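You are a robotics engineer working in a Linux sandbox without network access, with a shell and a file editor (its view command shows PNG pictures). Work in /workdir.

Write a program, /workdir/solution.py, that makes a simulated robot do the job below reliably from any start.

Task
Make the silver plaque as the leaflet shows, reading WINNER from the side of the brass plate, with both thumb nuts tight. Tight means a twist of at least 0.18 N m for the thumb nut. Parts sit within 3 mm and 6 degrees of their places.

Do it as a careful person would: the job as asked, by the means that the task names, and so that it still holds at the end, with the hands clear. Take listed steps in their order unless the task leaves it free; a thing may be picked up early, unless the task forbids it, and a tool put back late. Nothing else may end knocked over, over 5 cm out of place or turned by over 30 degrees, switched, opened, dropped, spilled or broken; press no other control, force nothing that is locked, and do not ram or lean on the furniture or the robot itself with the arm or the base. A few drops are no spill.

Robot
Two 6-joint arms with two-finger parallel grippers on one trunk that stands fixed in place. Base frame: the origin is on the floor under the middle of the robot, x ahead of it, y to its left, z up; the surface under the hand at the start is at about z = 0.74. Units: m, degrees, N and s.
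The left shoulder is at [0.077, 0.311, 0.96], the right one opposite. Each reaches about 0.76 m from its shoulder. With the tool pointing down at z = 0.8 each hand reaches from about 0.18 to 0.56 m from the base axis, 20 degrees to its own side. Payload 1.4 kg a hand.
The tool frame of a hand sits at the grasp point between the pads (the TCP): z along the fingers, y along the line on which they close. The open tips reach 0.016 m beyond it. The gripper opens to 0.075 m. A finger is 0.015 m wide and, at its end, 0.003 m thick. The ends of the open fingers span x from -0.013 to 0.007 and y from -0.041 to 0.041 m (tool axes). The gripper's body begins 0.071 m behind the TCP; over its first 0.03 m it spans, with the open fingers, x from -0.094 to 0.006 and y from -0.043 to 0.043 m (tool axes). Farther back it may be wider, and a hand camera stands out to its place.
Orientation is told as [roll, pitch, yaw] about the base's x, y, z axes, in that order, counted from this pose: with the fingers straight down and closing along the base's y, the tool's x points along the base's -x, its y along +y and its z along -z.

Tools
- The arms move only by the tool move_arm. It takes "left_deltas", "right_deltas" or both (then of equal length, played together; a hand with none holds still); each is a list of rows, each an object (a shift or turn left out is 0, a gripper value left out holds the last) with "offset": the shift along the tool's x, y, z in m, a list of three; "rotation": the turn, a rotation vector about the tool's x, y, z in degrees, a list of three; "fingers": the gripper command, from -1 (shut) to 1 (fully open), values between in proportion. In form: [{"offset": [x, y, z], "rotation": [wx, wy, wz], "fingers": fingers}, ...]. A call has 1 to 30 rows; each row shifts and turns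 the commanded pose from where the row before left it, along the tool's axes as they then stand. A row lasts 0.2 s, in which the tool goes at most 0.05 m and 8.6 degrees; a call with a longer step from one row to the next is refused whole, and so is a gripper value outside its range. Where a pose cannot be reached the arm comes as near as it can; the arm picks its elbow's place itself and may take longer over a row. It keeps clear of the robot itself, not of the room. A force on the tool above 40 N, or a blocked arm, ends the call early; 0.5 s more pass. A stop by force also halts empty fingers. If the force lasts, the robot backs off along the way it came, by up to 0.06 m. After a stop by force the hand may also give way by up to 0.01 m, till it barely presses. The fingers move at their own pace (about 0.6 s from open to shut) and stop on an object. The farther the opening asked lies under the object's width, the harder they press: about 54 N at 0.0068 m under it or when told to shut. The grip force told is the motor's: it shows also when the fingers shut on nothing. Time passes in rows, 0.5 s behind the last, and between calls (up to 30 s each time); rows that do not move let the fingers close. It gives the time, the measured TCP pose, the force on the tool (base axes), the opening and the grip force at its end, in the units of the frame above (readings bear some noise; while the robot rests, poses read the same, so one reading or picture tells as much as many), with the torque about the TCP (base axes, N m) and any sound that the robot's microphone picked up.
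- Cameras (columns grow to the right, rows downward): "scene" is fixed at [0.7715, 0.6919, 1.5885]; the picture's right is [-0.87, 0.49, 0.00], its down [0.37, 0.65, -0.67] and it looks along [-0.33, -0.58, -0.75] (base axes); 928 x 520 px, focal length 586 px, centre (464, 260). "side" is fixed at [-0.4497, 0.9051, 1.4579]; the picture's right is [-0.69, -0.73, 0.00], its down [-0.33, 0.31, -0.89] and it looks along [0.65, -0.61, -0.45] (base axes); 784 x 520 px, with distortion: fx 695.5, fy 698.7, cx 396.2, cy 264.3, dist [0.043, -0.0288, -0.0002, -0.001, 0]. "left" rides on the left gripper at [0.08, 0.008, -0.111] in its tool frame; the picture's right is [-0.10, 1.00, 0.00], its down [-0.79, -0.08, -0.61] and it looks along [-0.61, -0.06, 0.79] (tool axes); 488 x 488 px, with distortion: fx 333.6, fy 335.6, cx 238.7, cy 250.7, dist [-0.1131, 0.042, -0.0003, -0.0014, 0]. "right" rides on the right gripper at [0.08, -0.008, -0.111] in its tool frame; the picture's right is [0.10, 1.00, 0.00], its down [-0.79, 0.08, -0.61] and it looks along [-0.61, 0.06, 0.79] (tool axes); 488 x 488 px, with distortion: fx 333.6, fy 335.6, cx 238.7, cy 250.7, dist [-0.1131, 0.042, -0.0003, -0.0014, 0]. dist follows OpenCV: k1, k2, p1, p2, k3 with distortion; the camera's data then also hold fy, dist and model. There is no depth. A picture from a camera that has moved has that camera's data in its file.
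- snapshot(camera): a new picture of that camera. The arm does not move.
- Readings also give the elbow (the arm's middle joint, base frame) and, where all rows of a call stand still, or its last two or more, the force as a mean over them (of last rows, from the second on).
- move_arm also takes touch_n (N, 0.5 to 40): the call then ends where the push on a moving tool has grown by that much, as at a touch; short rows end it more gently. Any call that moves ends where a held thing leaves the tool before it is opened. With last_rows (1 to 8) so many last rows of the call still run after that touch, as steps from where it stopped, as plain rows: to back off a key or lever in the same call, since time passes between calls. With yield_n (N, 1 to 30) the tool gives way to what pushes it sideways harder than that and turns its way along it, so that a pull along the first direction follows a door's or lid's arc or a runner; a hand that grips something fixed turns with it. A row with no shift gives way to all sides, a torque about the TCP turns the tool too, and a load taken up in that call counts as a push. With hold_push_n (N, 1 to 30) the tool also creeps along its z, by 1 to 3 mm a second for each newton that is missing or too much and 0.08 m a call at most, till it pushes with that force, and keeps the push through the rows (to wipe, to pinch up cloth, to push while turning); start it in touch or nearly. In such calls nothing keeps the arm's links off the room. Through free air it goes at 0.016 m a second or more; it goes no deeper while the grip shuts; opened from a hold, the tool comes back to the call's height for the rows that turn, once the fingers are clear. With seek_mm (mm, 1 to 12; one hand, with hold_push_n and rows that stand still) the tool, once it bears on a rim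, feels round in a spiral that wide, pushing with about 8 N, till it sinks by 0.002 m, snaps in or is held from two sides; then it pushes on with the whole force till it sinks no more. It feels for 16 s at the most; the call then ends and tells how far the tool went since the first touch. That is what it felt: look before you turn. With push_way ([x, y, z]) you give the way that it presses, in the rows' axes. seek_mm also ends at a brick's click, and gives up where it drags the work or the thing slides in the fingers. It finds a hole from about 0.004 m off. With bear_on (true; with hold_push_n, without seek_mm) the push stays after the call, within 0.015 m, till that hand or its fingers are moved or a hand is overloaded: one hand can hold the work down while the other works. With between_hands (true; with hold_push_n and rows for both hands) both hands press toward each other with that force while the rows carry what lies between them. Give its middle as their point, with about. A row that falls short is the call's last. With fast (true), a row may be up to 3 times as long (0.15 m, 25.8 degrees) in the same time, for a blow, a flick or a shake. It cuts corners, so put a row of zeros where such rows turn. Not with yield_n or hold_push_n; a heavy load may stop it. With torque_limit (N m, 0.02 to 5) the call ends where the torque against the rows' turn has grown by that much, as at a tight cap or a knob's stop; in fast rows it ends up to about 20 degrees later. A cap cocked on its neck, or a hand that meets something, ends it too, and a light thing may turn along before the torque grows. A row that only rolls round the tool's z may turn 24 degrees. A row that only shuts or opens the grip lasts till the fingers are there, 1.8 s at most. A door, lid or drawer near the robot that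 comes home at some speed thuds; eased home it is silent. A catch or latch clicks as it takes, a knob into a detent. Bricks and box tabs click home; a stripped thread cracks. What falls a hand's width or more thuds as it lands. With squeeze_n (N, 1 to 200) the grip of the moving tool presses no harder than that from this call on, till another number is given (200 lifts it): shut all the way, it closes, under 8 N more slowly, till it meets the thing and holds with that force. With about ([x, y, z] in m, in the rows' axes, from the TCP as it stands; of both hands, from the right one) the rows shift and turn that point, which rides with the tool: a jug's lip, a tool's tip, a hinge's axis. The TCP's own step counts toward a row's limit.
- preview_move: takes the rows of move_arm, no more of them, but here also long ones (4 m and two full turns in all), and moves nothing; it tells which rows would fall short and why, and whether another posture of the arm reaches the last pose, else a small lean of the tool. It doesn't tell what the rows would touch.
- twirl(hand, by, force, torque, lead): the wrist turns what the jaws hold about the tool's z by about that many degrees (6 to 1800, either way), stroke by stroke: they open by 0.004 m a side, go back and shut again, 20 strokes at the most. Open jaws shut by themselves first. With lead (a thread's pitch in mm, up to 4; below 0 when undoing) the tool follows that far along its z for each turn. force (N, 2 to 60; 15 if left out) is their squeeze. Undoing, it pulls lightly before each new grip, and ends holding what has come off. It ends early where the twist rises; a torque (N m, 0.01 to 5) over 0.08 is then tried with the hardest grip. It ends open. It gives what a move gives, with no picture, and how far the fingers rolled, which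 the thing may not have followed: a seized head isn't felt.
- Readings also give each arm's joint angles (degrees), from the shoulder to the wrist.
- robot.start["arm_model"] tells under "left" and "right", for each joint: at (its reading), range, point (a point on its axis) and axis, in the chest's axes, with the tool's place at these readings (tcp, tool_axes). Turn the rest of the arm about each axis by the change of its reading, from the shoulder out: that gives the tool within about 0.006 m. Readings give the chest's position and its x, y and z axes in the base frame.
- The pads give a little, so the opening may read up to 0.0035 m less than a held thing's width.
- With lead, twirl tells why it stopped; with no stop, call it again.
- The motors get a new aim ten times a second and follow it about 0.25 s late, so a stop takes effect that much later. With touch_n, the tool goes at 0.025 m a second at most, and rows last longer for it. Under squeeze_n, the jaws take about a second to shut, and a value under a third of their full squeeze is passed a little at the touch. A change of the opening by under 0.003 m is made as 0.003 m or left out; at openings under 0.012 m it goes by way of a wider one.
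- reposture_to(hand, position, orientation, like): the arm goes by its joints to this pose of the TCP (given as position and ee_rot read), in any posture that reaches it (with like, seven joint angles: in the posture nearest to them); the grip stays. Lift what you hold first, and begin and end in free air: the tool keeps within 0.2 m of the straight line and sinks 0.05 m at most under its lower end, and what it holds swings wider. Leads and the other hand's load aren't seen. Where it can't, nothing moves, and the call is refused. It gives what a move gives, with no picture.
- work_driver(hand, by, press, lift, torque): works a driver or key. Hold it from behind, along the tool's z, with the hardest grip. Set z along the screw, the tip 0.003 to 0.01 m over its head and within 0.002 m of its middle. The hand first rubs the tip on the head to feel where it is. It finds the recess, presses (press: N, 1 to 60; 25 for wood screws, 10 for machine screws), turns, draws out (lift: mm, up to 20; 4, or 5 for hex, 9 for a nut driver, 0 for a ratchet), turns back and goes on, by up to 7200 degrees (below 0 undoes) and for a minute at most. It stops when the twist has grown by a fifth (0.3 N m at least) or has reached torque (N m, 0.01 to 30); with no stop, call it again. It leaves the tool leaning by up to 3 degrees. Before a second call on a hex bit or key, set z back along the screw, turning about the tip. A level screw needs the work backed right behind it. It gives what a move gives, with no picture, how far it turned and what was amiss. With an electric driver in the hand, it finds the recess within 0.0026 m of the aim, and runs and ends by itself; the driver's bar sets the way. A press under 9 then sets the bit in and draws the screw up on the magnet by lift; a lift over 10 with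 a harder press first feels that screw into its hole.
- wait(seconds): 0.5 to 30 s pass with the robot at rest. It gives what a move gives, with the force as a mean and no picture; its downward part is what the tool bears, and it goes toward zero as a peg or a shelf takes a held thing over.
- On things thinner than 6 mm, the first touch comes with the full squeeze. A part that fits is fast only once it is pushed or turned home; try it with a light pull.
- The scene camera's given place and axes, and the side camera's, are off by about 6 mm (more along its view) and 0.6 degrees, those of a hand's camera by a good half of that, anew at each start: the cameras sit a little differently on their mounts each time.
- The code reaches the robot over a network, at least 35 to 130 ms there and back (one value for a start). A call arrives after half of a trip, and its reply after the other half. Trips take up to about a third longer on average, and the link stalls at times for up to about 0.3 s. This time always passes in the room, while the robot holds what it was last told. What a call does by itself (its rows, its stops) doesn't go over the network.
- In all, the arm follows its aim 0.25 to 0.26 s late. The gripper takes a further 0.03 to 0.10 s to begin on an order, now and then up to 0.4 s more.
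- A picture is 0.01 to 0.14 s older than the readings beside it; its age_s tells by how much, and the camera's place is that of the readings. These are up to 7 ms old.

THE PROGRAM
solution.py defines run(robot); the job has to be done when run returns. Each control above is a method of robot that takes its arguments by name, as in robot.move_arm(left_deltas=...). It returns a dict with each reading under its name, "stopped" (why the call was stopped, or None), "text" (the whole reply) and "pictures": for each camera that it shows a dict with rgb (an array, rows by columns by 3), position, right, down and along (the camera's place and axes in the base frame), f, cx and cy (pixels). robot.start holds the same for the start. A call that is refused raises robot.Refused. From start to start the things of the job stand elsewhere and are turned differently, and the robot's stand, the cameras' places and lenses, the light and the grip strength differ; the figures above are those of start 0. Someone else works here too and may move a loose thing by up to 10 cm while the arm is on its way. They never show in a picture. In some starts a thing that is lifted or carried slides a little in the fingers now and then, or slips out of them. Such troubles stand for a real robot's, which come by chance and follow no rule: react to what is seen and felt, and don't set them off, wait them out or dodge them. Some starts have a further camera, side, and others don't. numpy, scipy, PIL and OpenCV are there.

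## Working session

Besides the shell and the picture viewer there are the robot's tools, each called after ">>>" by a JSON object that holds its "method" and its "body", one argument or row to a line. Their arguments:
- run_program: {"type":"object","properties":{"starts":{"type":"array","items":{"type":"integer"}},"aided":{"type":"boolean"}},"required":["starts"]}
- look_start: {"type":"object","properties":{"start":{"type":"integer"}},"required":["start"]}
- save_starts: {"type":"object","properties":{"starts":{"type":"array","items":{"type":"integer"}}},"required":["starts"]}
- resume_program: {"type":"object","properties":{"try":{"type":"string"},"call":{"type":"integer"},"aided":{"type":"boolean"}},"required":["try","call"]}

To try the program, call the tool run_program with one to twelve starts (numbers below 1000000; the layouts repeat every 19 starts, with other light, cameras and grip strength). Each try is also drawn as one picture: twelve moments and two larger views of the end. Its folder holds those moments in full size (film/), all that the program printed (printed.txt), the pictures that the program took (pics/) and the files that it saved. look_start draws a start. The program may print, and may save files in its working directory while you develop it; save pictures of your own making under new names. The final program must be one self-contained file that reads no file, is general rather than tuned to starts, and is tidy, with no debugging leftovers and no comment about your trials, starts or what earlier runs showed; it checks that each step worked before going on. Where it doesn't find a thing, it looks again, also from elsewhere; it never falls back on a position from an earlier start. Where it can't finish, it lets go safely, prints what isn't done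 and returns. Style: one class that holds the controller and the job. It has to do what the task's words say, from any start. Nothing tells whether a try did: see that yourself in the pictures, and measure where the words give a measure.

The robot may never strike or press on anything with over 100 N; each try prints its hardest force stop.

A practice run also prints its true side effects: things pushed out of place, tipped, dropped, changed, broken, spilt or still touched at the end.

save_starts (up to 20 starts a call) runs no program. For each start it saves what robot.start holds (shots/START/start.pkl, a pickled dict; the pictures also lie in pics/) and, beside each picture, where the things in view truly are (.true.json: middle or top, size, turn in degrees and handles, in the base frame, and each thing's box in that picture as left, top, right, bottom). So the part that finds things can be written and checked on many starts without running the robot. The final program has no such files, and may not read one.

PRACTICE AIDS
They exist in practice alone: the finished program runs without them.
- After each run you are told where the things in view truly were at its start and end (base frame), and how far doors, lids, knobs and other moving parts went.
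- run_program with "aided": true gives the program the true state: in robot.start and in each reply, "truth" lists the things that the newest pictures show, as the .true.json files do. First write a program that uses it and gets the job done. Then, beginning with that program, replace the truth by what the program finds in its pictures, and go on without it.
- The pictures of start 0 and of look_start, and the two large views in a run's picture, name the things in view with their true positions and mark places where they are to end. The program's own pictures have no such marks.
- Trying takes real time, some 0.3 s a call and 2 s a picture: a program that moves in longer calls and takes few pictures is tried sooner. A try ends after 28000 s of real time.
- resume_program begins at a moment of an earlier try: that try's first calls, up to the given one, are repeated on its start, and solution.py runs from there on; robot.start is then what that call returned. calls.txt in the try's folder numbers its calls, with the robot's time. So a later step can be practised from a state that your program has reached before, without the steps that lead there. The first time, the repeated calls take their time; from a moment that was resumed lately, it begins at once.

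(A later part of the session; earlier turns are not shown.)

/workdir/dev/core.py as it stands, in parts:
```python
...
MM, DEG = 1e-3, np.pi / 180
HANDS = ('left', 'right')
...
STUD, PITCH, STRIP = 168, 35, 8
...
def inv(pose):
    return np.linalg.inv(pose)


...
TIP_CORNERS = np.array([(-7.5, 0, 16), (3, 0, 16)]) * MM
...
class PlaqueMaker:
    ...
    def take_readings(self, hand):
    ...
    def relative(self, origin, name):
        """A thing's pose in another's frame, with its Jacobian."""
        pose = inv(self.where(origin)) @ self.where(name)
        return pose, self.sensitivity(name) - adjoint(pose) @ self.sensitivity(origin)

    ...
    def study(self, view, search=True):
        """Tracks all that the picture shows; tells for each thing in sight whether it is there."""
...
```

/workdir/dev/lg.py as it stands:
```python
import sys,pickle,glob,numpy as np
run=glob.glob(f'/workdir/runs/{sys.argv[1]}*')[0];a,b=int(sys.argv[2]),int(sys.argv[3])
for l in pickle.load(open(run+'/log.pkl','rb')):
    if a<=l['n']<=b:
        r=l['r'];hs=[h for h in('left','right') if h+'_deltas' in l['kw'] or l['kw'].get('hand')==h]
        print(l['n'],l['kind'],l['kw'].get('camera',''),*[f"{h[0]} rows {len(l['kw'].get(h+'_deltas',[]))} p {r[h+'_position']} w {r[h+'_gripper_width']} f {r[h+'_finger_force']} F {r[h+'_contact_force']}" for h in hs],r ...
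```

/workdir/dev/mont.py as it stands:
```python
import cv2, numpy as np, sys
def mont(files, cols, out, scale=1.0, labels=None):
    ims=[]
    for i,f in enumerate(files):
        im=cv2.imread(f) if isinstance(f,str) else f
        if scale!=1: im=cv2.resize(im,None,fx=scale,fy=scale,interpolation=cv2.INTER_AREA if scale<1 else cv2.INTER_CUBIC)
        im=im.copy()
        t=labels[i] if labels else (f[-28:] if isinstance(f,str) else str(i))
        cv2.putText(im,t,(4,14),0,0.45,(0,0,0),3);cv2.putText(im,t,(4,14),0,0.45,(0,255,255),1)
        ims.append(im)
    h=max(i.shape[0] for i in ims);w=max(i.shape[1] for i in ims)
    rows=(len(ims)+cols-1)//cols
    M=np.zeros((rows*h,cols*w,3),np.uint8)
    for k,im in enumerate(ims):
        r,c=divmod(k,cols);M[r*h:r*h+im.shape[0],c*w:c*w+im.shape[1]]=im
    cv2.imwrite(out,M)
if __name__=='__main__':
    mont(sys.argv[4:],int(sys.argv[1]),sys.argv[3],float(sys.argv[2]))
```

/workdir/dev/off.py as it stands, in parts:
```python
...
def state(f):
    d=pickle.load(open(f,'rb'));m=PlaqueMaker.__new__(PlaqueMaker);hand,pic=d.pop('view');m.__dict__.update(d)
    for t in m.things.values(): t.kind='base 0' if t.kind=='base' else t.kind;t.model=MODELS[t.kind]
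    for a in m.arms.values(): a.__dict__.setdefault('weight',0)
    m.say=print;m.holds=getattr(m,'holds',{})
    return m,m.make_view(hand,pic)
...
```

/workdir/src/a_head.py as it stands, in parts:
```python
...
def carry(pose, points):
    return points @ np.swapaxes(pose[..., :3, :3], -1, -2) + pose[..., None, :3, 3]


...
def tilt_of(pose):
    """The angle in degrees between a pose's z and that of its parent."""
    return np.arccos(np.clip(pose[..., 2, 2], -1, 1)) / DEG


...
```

View /workdir/tmp/m.png

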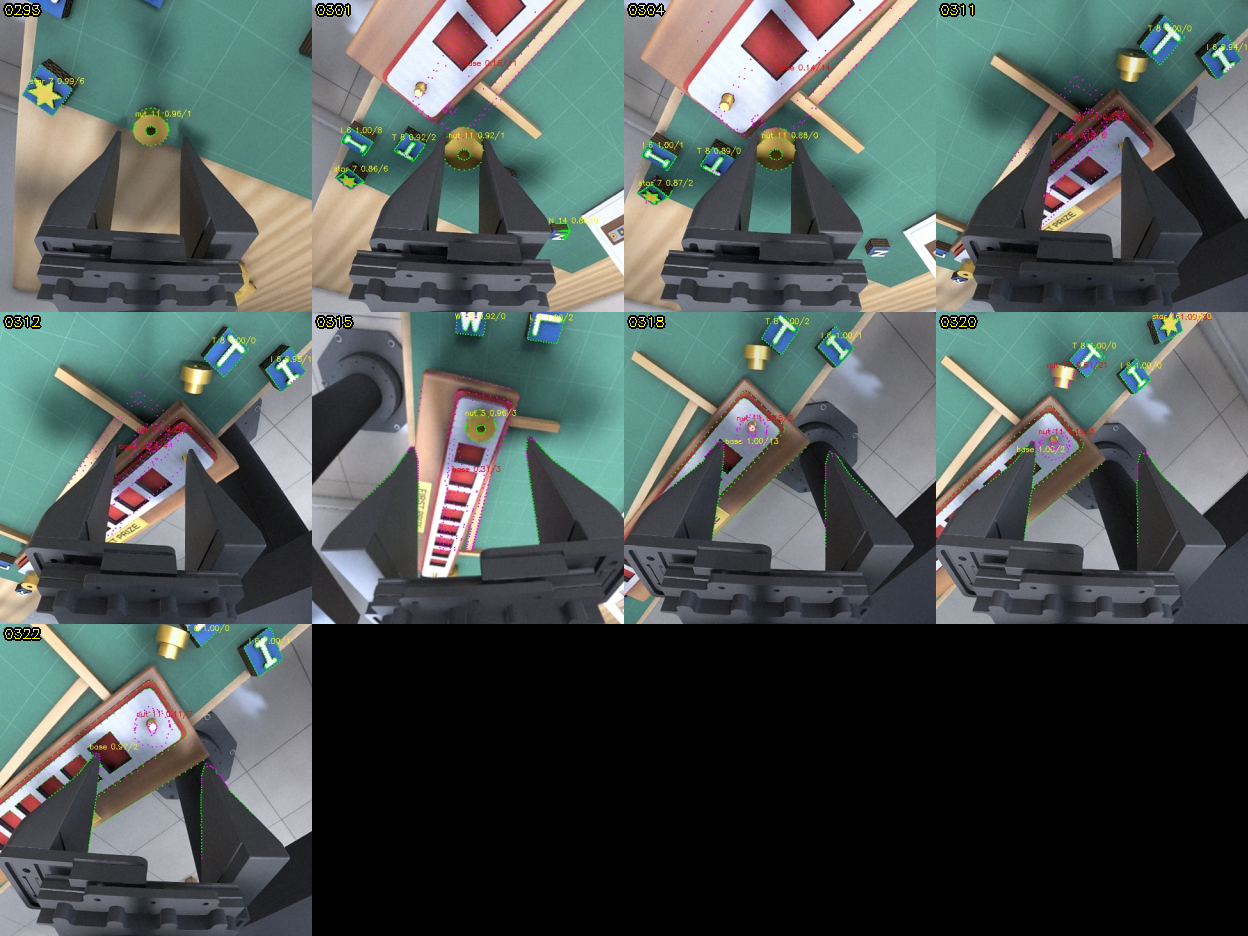

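```bash
cd /workdir; for d in runs/029* runs/028* runs/023_start10[257]; do echo == $d; grep "twist\|CHECKPOINT tight" $d/say.txt | awk '/CHECKPOINT/{print "";next}{printf "%s/%s ",$5,$9}' | cut -c1-400; done
```

```text
== runs/029_start109
0.03/3.2 0.16/4.6 0.23/5.6 0.28/7.2 0.41/8.1 0.32/9.8 0.42/11.0 0.35/12.5 0.34/14.0 0.37/15.2 0.43/16.1 0.33/18.5 0.32/19.7 0.48/21.2 
0.27/1.9 0.30/2.9 0.33/3.9 0.33/5.4 0.42/6.9 0.43/8.1 0.46/9.5 
== runs/029_start117
0.37/1.3 0.31/2.8 0.35/3.9 0.31/5.5 0.48/6.5 
0.35/1.4 0.32/2.8 0.46/4.0 
== runs/029_start143
0.02/3.1 0.25/4.7 0.32/5.7 0.39/6.8 0.41/8.0 0.39/9.6 0.40/10.9 0.42/12.1 0.41/13.4 0.35/15.4 0.37/16.9 0.34/18.7 0.39/19.9 0.34/21.5 0.47/23.1 
0.02/3.2 0.34/4.7 0.31/5.4 0.34/6.8 0.40/8.2 0.31/9.4 0.48/10.8 
== runs/029_start160
0.19/1.5 0.24/3.5 0.14/5.1 -0.02/9.0 0.05/12.0 0.19/13.6 0.24/14.6 0.37/16.1 0.36/17.2 0.39/18.5 0.42/19.8 0.36/21.5 0.42/23.0 0.37/24.2 0.43/26.0 0.36/27.6 0.36/29.2 0.44/30.4 0.36/31.8 0.43/33.3 0.45/35.0 

== runs/028_start118
0.29/1.5 0.29/2.7 0.32/4.0 0.34/5.2 0.45/6.4 
0.32/1.5 0.33/2.5 0.35/3.7 0.38/5.1 0.51/6.1 
== runs/028_start124
0.27/1.6 0.26/2.5 0.39/3.5 0.43/4.6 0.49/5.8 
0.07/2.5 0.08/5.8 0.09/9.0 0.07/11.7 0.02/14.8 0.07/17.9 0.08/20.7 0.03/23.4 0.08/26.7 0.09/29.6 0.09/32.8 0.04/35.9 0.09/38.4 0.04/41.4 0.06/44.8 0.07/47.6 0.08/50.5 0.09/53.5 0.07/57.0 0.04/59.7 0.11/62.9 0.10/65.5 0.06/68.3 0.12/71.6 0.06/74.5 0.06/77.3 0.08/80.5 
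== runs/028_start131
0.05/2.9 0.27/4.6 0.28/5.8 0.35/7.3 0.35/8.5 0.48/9.5 
0.33/1.5 0.32/2.7 0.40/3.8 0.51/4.8 
== runs/028_start141
0.25/1.1 0.32/2.3 0.43/3.6 0.39/5.1 0.33/6.2 0.45/7.5 
0.01/3.7 0.25/5.3 0.27/5.9 0.30/7.6 0.39/8.5 0.39/9.8 0.40/11.2 0.41/12.2 0.44/14.0 0.47/15.3 
== runs/023_start102
0.21/0.3 0.25/1.0 0.19/1.9 0.14/3.5 0.16/4.5 0.21/5.8 0.14/7.5 0.12/8.3 0.01/10.5 0.14/0.2 0.28/0.7 0.36/1.5 0.33/2.3 0.38/4.2 0.30/5.6 0.18/6.7 0.23/7.9 0.22/9.3 
0.05/1.5 0.09/1.8 0.23/2.6 0.26/3.1 0.28/4.4 0.33/5.6 0.31/6.7 0.38/7.5 0.42/8.6 0.44/9.5 
== runs/023_start105
0.13/0.1 0.23/0.7 0.36/1.9 0.32/2.9 0.28/4.1 0.46/4.7 
0.05/1.3 0.02/2.3 -0.03/3.8 -0.04/5.1 0.06/6.0 0.07/0.9 0.02/2.1 -0.05/4.0 -0.08/5.5 -0.04/6.2 0.06/0.9 0.07/2.0 0.04/3.2 -0.04/5.2 -0.10/6.7 0.17/0.2 0.11/1.5 0.04/3.7 0.01/5.1 -0.05/6.1 0.20/0.5 0.12/1.9 0.12/2.8 0.09/4.5 0.06/5.5 0.18/0.2 0.19/1.5 0.13/2.8 0.10/4.2 0.12/5.3 0.25/0.0 0.26/1.2 0.19/2.6 0.25/3.7 0.12/4.8 0.15/6.2 0.12/7.8 0.20/0.0 0.28/1.2 0.23/2.2 0.26/3.4 0.22/4.7 0.15/6.3 0.14/
== runs/023_start107
0.14/0.3 0.18/0.9 0.26/2.2 0.29/2.7 0.31/3.8 0.33/4.9 0.35/5.9 0.38/6.9 0.42/8.0 0.45/9.0 
0.26/0.2 0.35/0.4 0.40/1.2 0.44/2.5 
```

```bash
cd /workdir; python dev/lg.py 029_start160 129 138 | cut -c1-200; echo; python dev/lg.py 029_start117 137 146 | cut -c1-200; echo; python dev/lg.py 029_start143 732 738 | cut -c1-200; grep -B1 -A1 "held thing" runs/020_start5/say.txt runs/023_start102/say.txt | cut -c1-150; grep -c "TURN BACK" runs/02[1-6]*/say.txt | tr '\n' ' '
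```

```text
129 move_arm  l rows 22 p [0.571, 0.1861, 0.8474] w 0.0249 f 0.0 F [-2.6, 1.2, 0.5] r rows 22 p [0.5759, -0.1554, 0.854] w 0.0249 f 0.1 F [-3.5, -0.4, 0.4] 
130 snapshot left 
131 snapshot right 
132 move_arm  l rows 7 p [0.5702, 0.1834, 0.8141] w 0.0249 f 0.1 F [1.5, 0.4, 1.9] r rows 7 p [0.572, -0.1558, 0.8176] w 0.0249 f 0.1 F [-1.1, -0.9, 1.5] 
133 move_arm  r rows 1 p [0.5722, -0.1551, 0.8179] w 0.0249 f 0.1 F [0.3, -0.6, 2.5] 
134 move_arm  r rows 1 p [0.5727, -0.1553, 0.8177] w 0.0249 f 0.0 F [-2.6, -1.3, 3.9] 
135 move_arm  l rows 1 p [0.5712, 0.1837, 0.814] w 0.007 f 52.5 F [-2.3, 1.5, 3.8] r rows 1 p [0.5735, -0.1547, 0.818] w 0.007 f 56.3 F [-0.7, -0.3, 1.8] 
136 move_arm  l rows 5 p [0.5822, 0.1832, 0.849] w 0.0 f 43.1 F [1.5, 0.0, 0.6] r rows 5 p [0.5681, -0.1584, 0.8265] w 0.007 f 55.2 F [-1.3, -0.3, -2.3] stopped in row 5 (left hand): the held thing le
137 reposture_to  l rows 0 p [0.5822, 0.1831, 0.849] w 0.0 f 42.9 F [-0.7, 0.0, 0.4] 
138 reposture_to  r rows 0 p [0.5661, -0.1583, 0.8242] w 0.007 f 55.5 F [3.1, 0.3, -2.0] 

137 move_arm  l rows 30 p [0.5289, 0.2803, 0.8714] w 0.0252 f 0.1 F [0.7, 0.3, 0.4] r rows 30 p [0.5281, -0.0522, 0.8504] w 0.0252 f 0.0 F [-0.9, -1.0, 0.6] 
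138 move_arm  l rows 3 p [0.5294, 0.2802, 0.8489] w 0.0252 f 0.0 F [-3.3, -0.6, 0.4] r rows 3 p [0.5281, -0.0522, 0.8503] w 0.0252 f 0.0 F [-1.2, -0.4, 0.2] 
139 snapshot left 
140 snapshot right 
141 move_arm  l rows 7 p [0.5284, 0.283, 0.8156] w 0.0252 f 0.0 F [0.6, -1.0, 1.1] r rows 7 p [0.5262, -0.0492, 0.8182] w 0.0252 f 0.3 F [0.9, -1.0, 2.3] 
142 move_arm  l rows 1 p [0.5283, 0.2836, 0.8154] w 0.0071 f 50.9 F [7.5, 0.2, 2.7] r rows 1 p [0.5266, -0.0491, 0.8184] w 0.0071 f 50.4 F [3.9, 1.4, 4.6] 
143 move_arm  l rows 5 p [0.5277, 0.2819, 0.83] w 0.0071 f 50.3 F [-1.8, 1.0, -6.0] r rows 5 p [0.5268, -0.0503, 0.8337] w 0.0071 f 50.7 F [-0.3, -1.0, -5.4] 
144 move_arm  l rows 10 p [0.4947, 0.2837, 0.8291] w 0.0071 f 50.7 F [0.1, -0.2, -2.2] r rows 10 p [0.4985, -0.0453, 0.8499] w 0.0 f 0.1 F [-0.8, -0.6, 0.1] stopped in row 8 (right hand): the held thi
145 reposture_to  l rows 0 p [0.4942, 0.2835, 0.8276] w 0.0071 f 50.6 F [-1.1, 0.5, -2.2] 
146 reposture_to  r rows 0 p [0.4988, -0.0457, 0.8499] w 0.0 f 0.0 F [0.6, 0.3, 0.2] 

732 snapshot right 
733 move_arm  l rows 7 p [0.3906, 0.3332, 0.8241] w 0.044 f 0.1 F [0.7, 0.8, 1.4] r rows 7 p [0.3148, -0.0065, 0.8135] w 0.0436 f 0.1 F [0.7, 0.9, 1.8] 
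734 move_arm  l rows 1 p [0.3922, 0.333, 0.8236] w 0.044 f 0.1 F [2.4, 0.7, 1.8] r rows 1 p [0.3157, -0.0057, 0.8136] w 0.0436 f 0.0 F [-0.2, 1.6, 2.2] 
735 move_arm  l rows 1 p [0.3923, 0.3335, 0.8231] w 0.0268 f 52.7 F [-0.5, -0.2, -0.2] r rows 1 p [0.3164, -0.0066, 0.8136] w 0.0272 f 53.1 F [-1.3, -1.0, 1.5] 
736 move_arm  l rows 4 p [0.3948, 0.3338, 0.8385] w 0.0268 f 52.9 F [0.5, -0.8, -8.9] r rows 4 p [0.3139, -0.0044, 0.8291] w 0.0272 f 52.8 F [1.5, -0.4, -5.9] 
737 move_arm  l rows 24 p [0.4212, 0.335, 0.832] w 0.0268 f 52.9 F [0.2, 0.5, -3.2] r rows 24 p [0.3741, 0.0005, 0.8428] w 0.0 f 39.6 F [0.4, 0.1, -0.4] stopped in row 9 (right hand): the held thing l
738 reposture_to  l rows 0 p [0.4201, 0.3356, 0.8302] w 0.0268 f 52.9 F [0.3, -0.2, -2.1] 
runs/020_start5/say.txt-[365 t=517 r=772]    twist 0.22 turned 7.7 [0.01, -0.06, 0.05] [-2.3, 0.8, 0.2] 26.0
runs/020_start5/say.txt:[367 t=518 r=780] STOPPED stopped in row 7 (left hand): the held thing left the tool; the commanded pose is now the measured o
runs/020_start5/say.txt-[371 t=526 r=784] stroke 15 [ 0.   0.   3.7  9.6 -0.2] seen True nut [-167.     0.4   16.8   -0.5   -0.3] base [  4.  -17.    
--
runs/020_start5/say.txt-[390 t=542 r=815]    twist 0.18 turned 19.9 [-0.04, 0.17, 0.08] [4.9, 0.1, -0.9] 26.2
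runs/020_start5/say.txt:[392 t=544 r=823] STOPPED stopped in row 9 (left hand): the held thing left the tool; the commanded pose is now the measured o
runs/020_start5/say.txt-[396 t=551 r=827] stroke 15 [ 0.   0.  -6.3 12.1  3.1] seen True nut [-167.     0.5   16.6   -0.4   -0.3] base [  1.3 -21.4   
--
runs/020_start5/say.txt-[627 t=875 r=1268] fetch nut 13 [ 419.4 -210.9  813.7] tilt 0 ('right', True, 0.0, np.float64(44.0))
runs/020_start5/say.txt:[636 t=886 r=1286] STOPPED stopped in row 10 (right hand): the held thing left the tool; the commanded pose is now the measure
runs/020_start5/say.txt-[637 t=890 r=1287] RECOVER nut 13 right 0.0
--
runs/020_start5/say.txt-[646 t=904 r=1301] fetch nut 15 [ 381.6 -217.5  808. ] tilt 26 ('right', True, 0.1, np.float64(44.0))
runs/020_start5/say.txt:[655 t=917 r=1319] STOPPED stopped in row 15 (right hand): the held thing left the tool; the commanded pose is now the measure
runs/020_start5/say.txt-[656 t=922 r=1320] RECOVER nut 15 right 0.0
--
runs/023_start102/say.txt-[119 t=186 r=194] CHECKPOINT fitting the window strip
runs/023_start102/say.txt:[129 t=200 r=216] STOPPED stopped in row 8 (left hand): the held thing left the tool; the commanded pose is now the measured
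runs/023_start102/say.txt-[131 t=204 r=220] TURN BACK base ['left']
runs/021_start21/say.txt:0 runs/021_start26/say.txt:0 runs/023_start102/say.txt:1 runs/023_start103/say.txt:0 runs/023_start104/say.txt:1 runs/023_start105/say.txt:0 runs/023_start106/say.txt:0 runs/023_start107/say.txt:0 runs/024_start14/say.txt:0 runs/024_start8/say.txt:0 runs/025_start6/say.txt:0 runs/026_start112/say.txt:0 runs/026_start122/say.txt:0 
```

```bash
cd /workdir; cat > tmp/t55.py <<'E'
"""t55 RUN a b : relation of each tool to the base's stud by the filter, per call"""
import sys;sys.path.insert(0,'/workdir/dev')
from off import *
for r,a in (('028_start124',65),('028_start131',141),('029_start160',134),('029_start117',142),('029_start143',735),('029_start109',0),('028_start118',0),('028_start141',0)):
    run=f'/workdir/runs/{r}';L=pickle.load(open(run+'/log.pkl','rb'));fr=sorted(int(f[-8:-4]) for f in glob.glob(run+'/dbg/*.pkl'))
    for i,l in enumerate(L):
        if l['kw'].get('squeeze_n')==50 and l['r']['left_gripper_width']<.03:
            f=max(x for x in fr if x<l['n']);m,v=state(f'{run}/dbg/{f:04d}.pkl');m.study(v,False);m.state=l['r'];o=[]
            for h in HANDS:
                m.arms[h].aim=l['aim'][h];m.take_readings(h);T=m.relative('base',h)[0];c=carry(T,TIP_CORNERS)/MM
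                o.append(f"{h[0]} tipz {c[:,2].round(1)} stud in tool {(carry(inv(T),np.array([-m.arms[h].side*STUD,0,24])*MM)[0]/MM).round(1)} tilt {180-tilt_of(T):.0f} w {m.arms[h].opening:.1f}")
            nxt=[x for x in L[i+1:i+7] if x['r'].get('stopped') or min(x['r']['left_finger_force'],x['r']['right_finger_force'])<5 and x['kw'].get('squeeze_n')!=200 and x['n']<l['n']+3]
            print(r[4:],l['n'],*o,'LOST' if nxt else '')
E
python tmp/t55.py
```

```text
start124 65 l tipz [5.3 1.8] stud in tool [-9.3  0.6 -3.2] tilt 20 w 7.3 r tipz [10.   3.2] stud in tool [-11.7  -0.5   1.2] tilt 40 w 7.3 LOST
start124 85 l tipz [3.1 0.4] stud in tool [-6.9  0.1 -5.8] tilt 15 w 7.3 r tipz [8.2 3. ] stud in tool [-9.3  1.  -1.2] tilt 30 w 7.3 
start124 153 l tipz [15.8 15.8] stud in tool [-2.1 -0.6  7.8] tilt 0 w 7.0 r tipz [21.1 17.5] stud in tool [-2.2  0.2 11. ] tilt 20 w 7.3 
start124 820 l tipz [29.5 25.2] stud in tool [-0.8 -0.8 19. ] tilt 25 w 26.0 r tipz [30.3 22.9] stud in tool [ 1.6  0.3 15.8] tilt 45 w 24.9 
start124 843 l tipz [26.5 23. ] stud in tool [-1.   0.8 16.3] tilt 20 w 25.5 r tipz [31.2 24.5] stud in tool [ 2.   0.4 17.5] tilt 40 w 24.9 
start131 69 l tipz [5.8 2.3] stud in tool [-8.9  0.1 -2.8] tilt 20 w 7.3 r tipz [7.  1.7] stud in tool [-10.9  -1.2  -1.7] tilt 30 w 7.3 
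start131 141 l tipz [16.2 16.2] stud in tool [-3.  -1.2  8.2] tilt 0 w 6.9 r tipz [15.5 15.6] stud in tool [-3.4  1.   7.5] tilt 1 w 7.1 LOST
start131 157 l tipz [15.8 15.9] stud in tool [-3.6 -1.   7.8] tilt 0 w 6.9 r tipz [16.4 16.4] stud in tool [-3.2 -0.1  8.4] tilt 0 w 7.1 
start131 865 l tipz [31.4 27.1] stud in tool [-1.  -0.1 21.2] tilt 24 w 26.0 r tipz [31.4 25.4] stud in tool [ 1.3  0.6 18.9] tilt 35 w 26.5 
start160 65 l tipz [11.3  3.2] stud in tool [-12.9  -0.8   2.6] tilt 50 w 7.0 r tipz [11.1  3. ] stud in tool [-13.5  -0.8   3. ] tilt 50 w 7.0 
start160 135 l tipz [22.1 17.6] stud in tool [-3.1 -0.4 11.8] tilt 25 w 7.0 r tipz [21.2 16.7] stud in tool [-3.   0.2 10.8] tilt 25 w 7.0 LOST
start160 158 l tipz [22.4 18. ] stud in tool [-0.7  1.3 11.1] tilt 25 w 6.8 r tipz [19.9 16.2] stud in tool [-1.6  0.5  9.4] tilt 21 w 7.0 
start117 72 l tipz [7.9 1.8] stud in tool [-11.2  -1.7  -1. ] tilt 35 w 7.3 r tipz [9.6 2.1] stud in tool [-12.3  -0.7   0.4] tilt 45 w 7.1 
start117 142 l tipz [16.7 16.7] stud in tool [-2.3 -0.5  8.7] tilt 0 w 7.1 r tipz [21.9 17.4] stud in tool [-3.2  0.1 11.7] tilt 25 w 7.1 LOST
start117 161 l tipz [16.9 16.9] stud in tool [-3.1 -1.   8.9] tilt 0 w 7.1 r tipz [21.1 17.5] stud in tool [-2.5  0.5 11. ] tilt 20 w 7.1 
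start117 609 l tipz [31.2 25.2] stud in tool [ 1.6  0.4 18.5] tilt 35 w 27.0 r tipz [31.6 24.1] stud in tool [ 3.2 -0.1 15.9] tilt 46 w 25.7 
start143 69 l tipz [5.9 2.4] stud in tool [-9.4  0.2 -2.6] tilt 20 w 7.2 r tipz [10.   3.3] stud in tool [-11.4   0.3   1. ] tilt 40 w 7.2 
start143 139 l tipz [16.9 16.8] stud in tool [-2.  -0.1  8.8] tilt 0 w 6.8 r tipz [20.5 17. ] stud in tool [-3.7 -0.2 10.9] tilt 20 w 7.2 
start143 735 l tipz [26.1 22.5] stud in tool [-1.   0.  15.9] tilt 20 w 26.8 r tipz [30.4 23. ] stud in tool [ 2.3  0.7 15.3] tilt 45 w 27.2 LOST
start143 756 l tipz [27.4 23. ] stud in tool [ 0.1 -0.4 16.2] tilt 25 w 26.8 r tipz [31.2 23.7] stud in tool [ 3.2  0.1 15.4] tilt 45 w 27.2 
start109 93 l tipz [7.7 2.5] stud in tool [-11.3  -0.5  -0.6] tilt 30 w 7.3 r tipz [9.8 3. ] stud in tool [-10.5   0.6  -0.1] tilt 40 w 7.0 
start109 157 l tipz [16.4 16.4] stud in tool [-1.2  0.5  8.4] tilt 0 w 7.0 r tipz [20.3 16.7] stud in tool [-4.  -0.9 10.8] tilt 20 w 7.0 
start109 703 l tipz [32.1 26.1] stud in tool [ 2.6  0.4 18.8] tilt 35 w 25.5 r tipz [31.5 24. ] stud in tool [ 3.7  0.  15.2] tilt 45 w 25.2 
start118 65 l tipz [5.2 0.8] stud in tool [-10.7   0.1  -3.2] tilt 25 w 7.2 r tipz [10.1  3.3] stud in tool [-11.5   0.1   1.2] tilt 40 w 7.2 
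start118 134 l tipz [16.3 16.3] stud in tool [-2.9 -0.8  8.3] tilt 0 w 7.0 r tipz [20.2 16.5] stud in tool [-1.2 -0.5  9.5] tilt 21 w 7.0 
start118 716 l tipz [30.4 26. ] stud in tool [ 0.5  0.1 19.4] tilt 25 w 27.1 r tipz [30.4 22.9] stud in tool [ 1.7 -0.3 15.8] tilt 45 w 26.6 
start118 737 l tipz [28.2 23.8] stud in tool [-0.8  0.3 17.5] tilt 25 w 27.1 r tipz [30.3 23.6] stud in tool [ 0.7  0.2 17.3] tilt 40 w 26.2 
start141 66 l tipz [9.7 1.7] stud in tool [-14.8   0.1   2.5] tilt 50 w 7.0 r tipz [10.7  3.3] stud in tool [-12.5   0.1   2.2] tilt 45 w 7.0 
start141 133 l tipz [20.9 16.5] stud in tool [-3.5  0.2 10.7] tilt 25 w 7.0 r tipz [21.2 16.8] stud in tool [-2.2 -0.7 10.4] tilt 25 w 7.0 
start141 843 l tipz [32.  23.9] stud in tool [ 3.4 -0.6 15.4] tilt 51 w 27.0 r tipz [33.  24.9] stud in tool [ 5.2  0.9 14.7] tilt 51 w 26.0 
start141 871 l tipz [30.5 23.1] stud in tool [ 0.5  0.8 17.3] tilt 45 w 27.3 r tipz [32.7 25.4] stud in tool [ 3.2  1.3 17.7] tilt 45 w 25.5 
```

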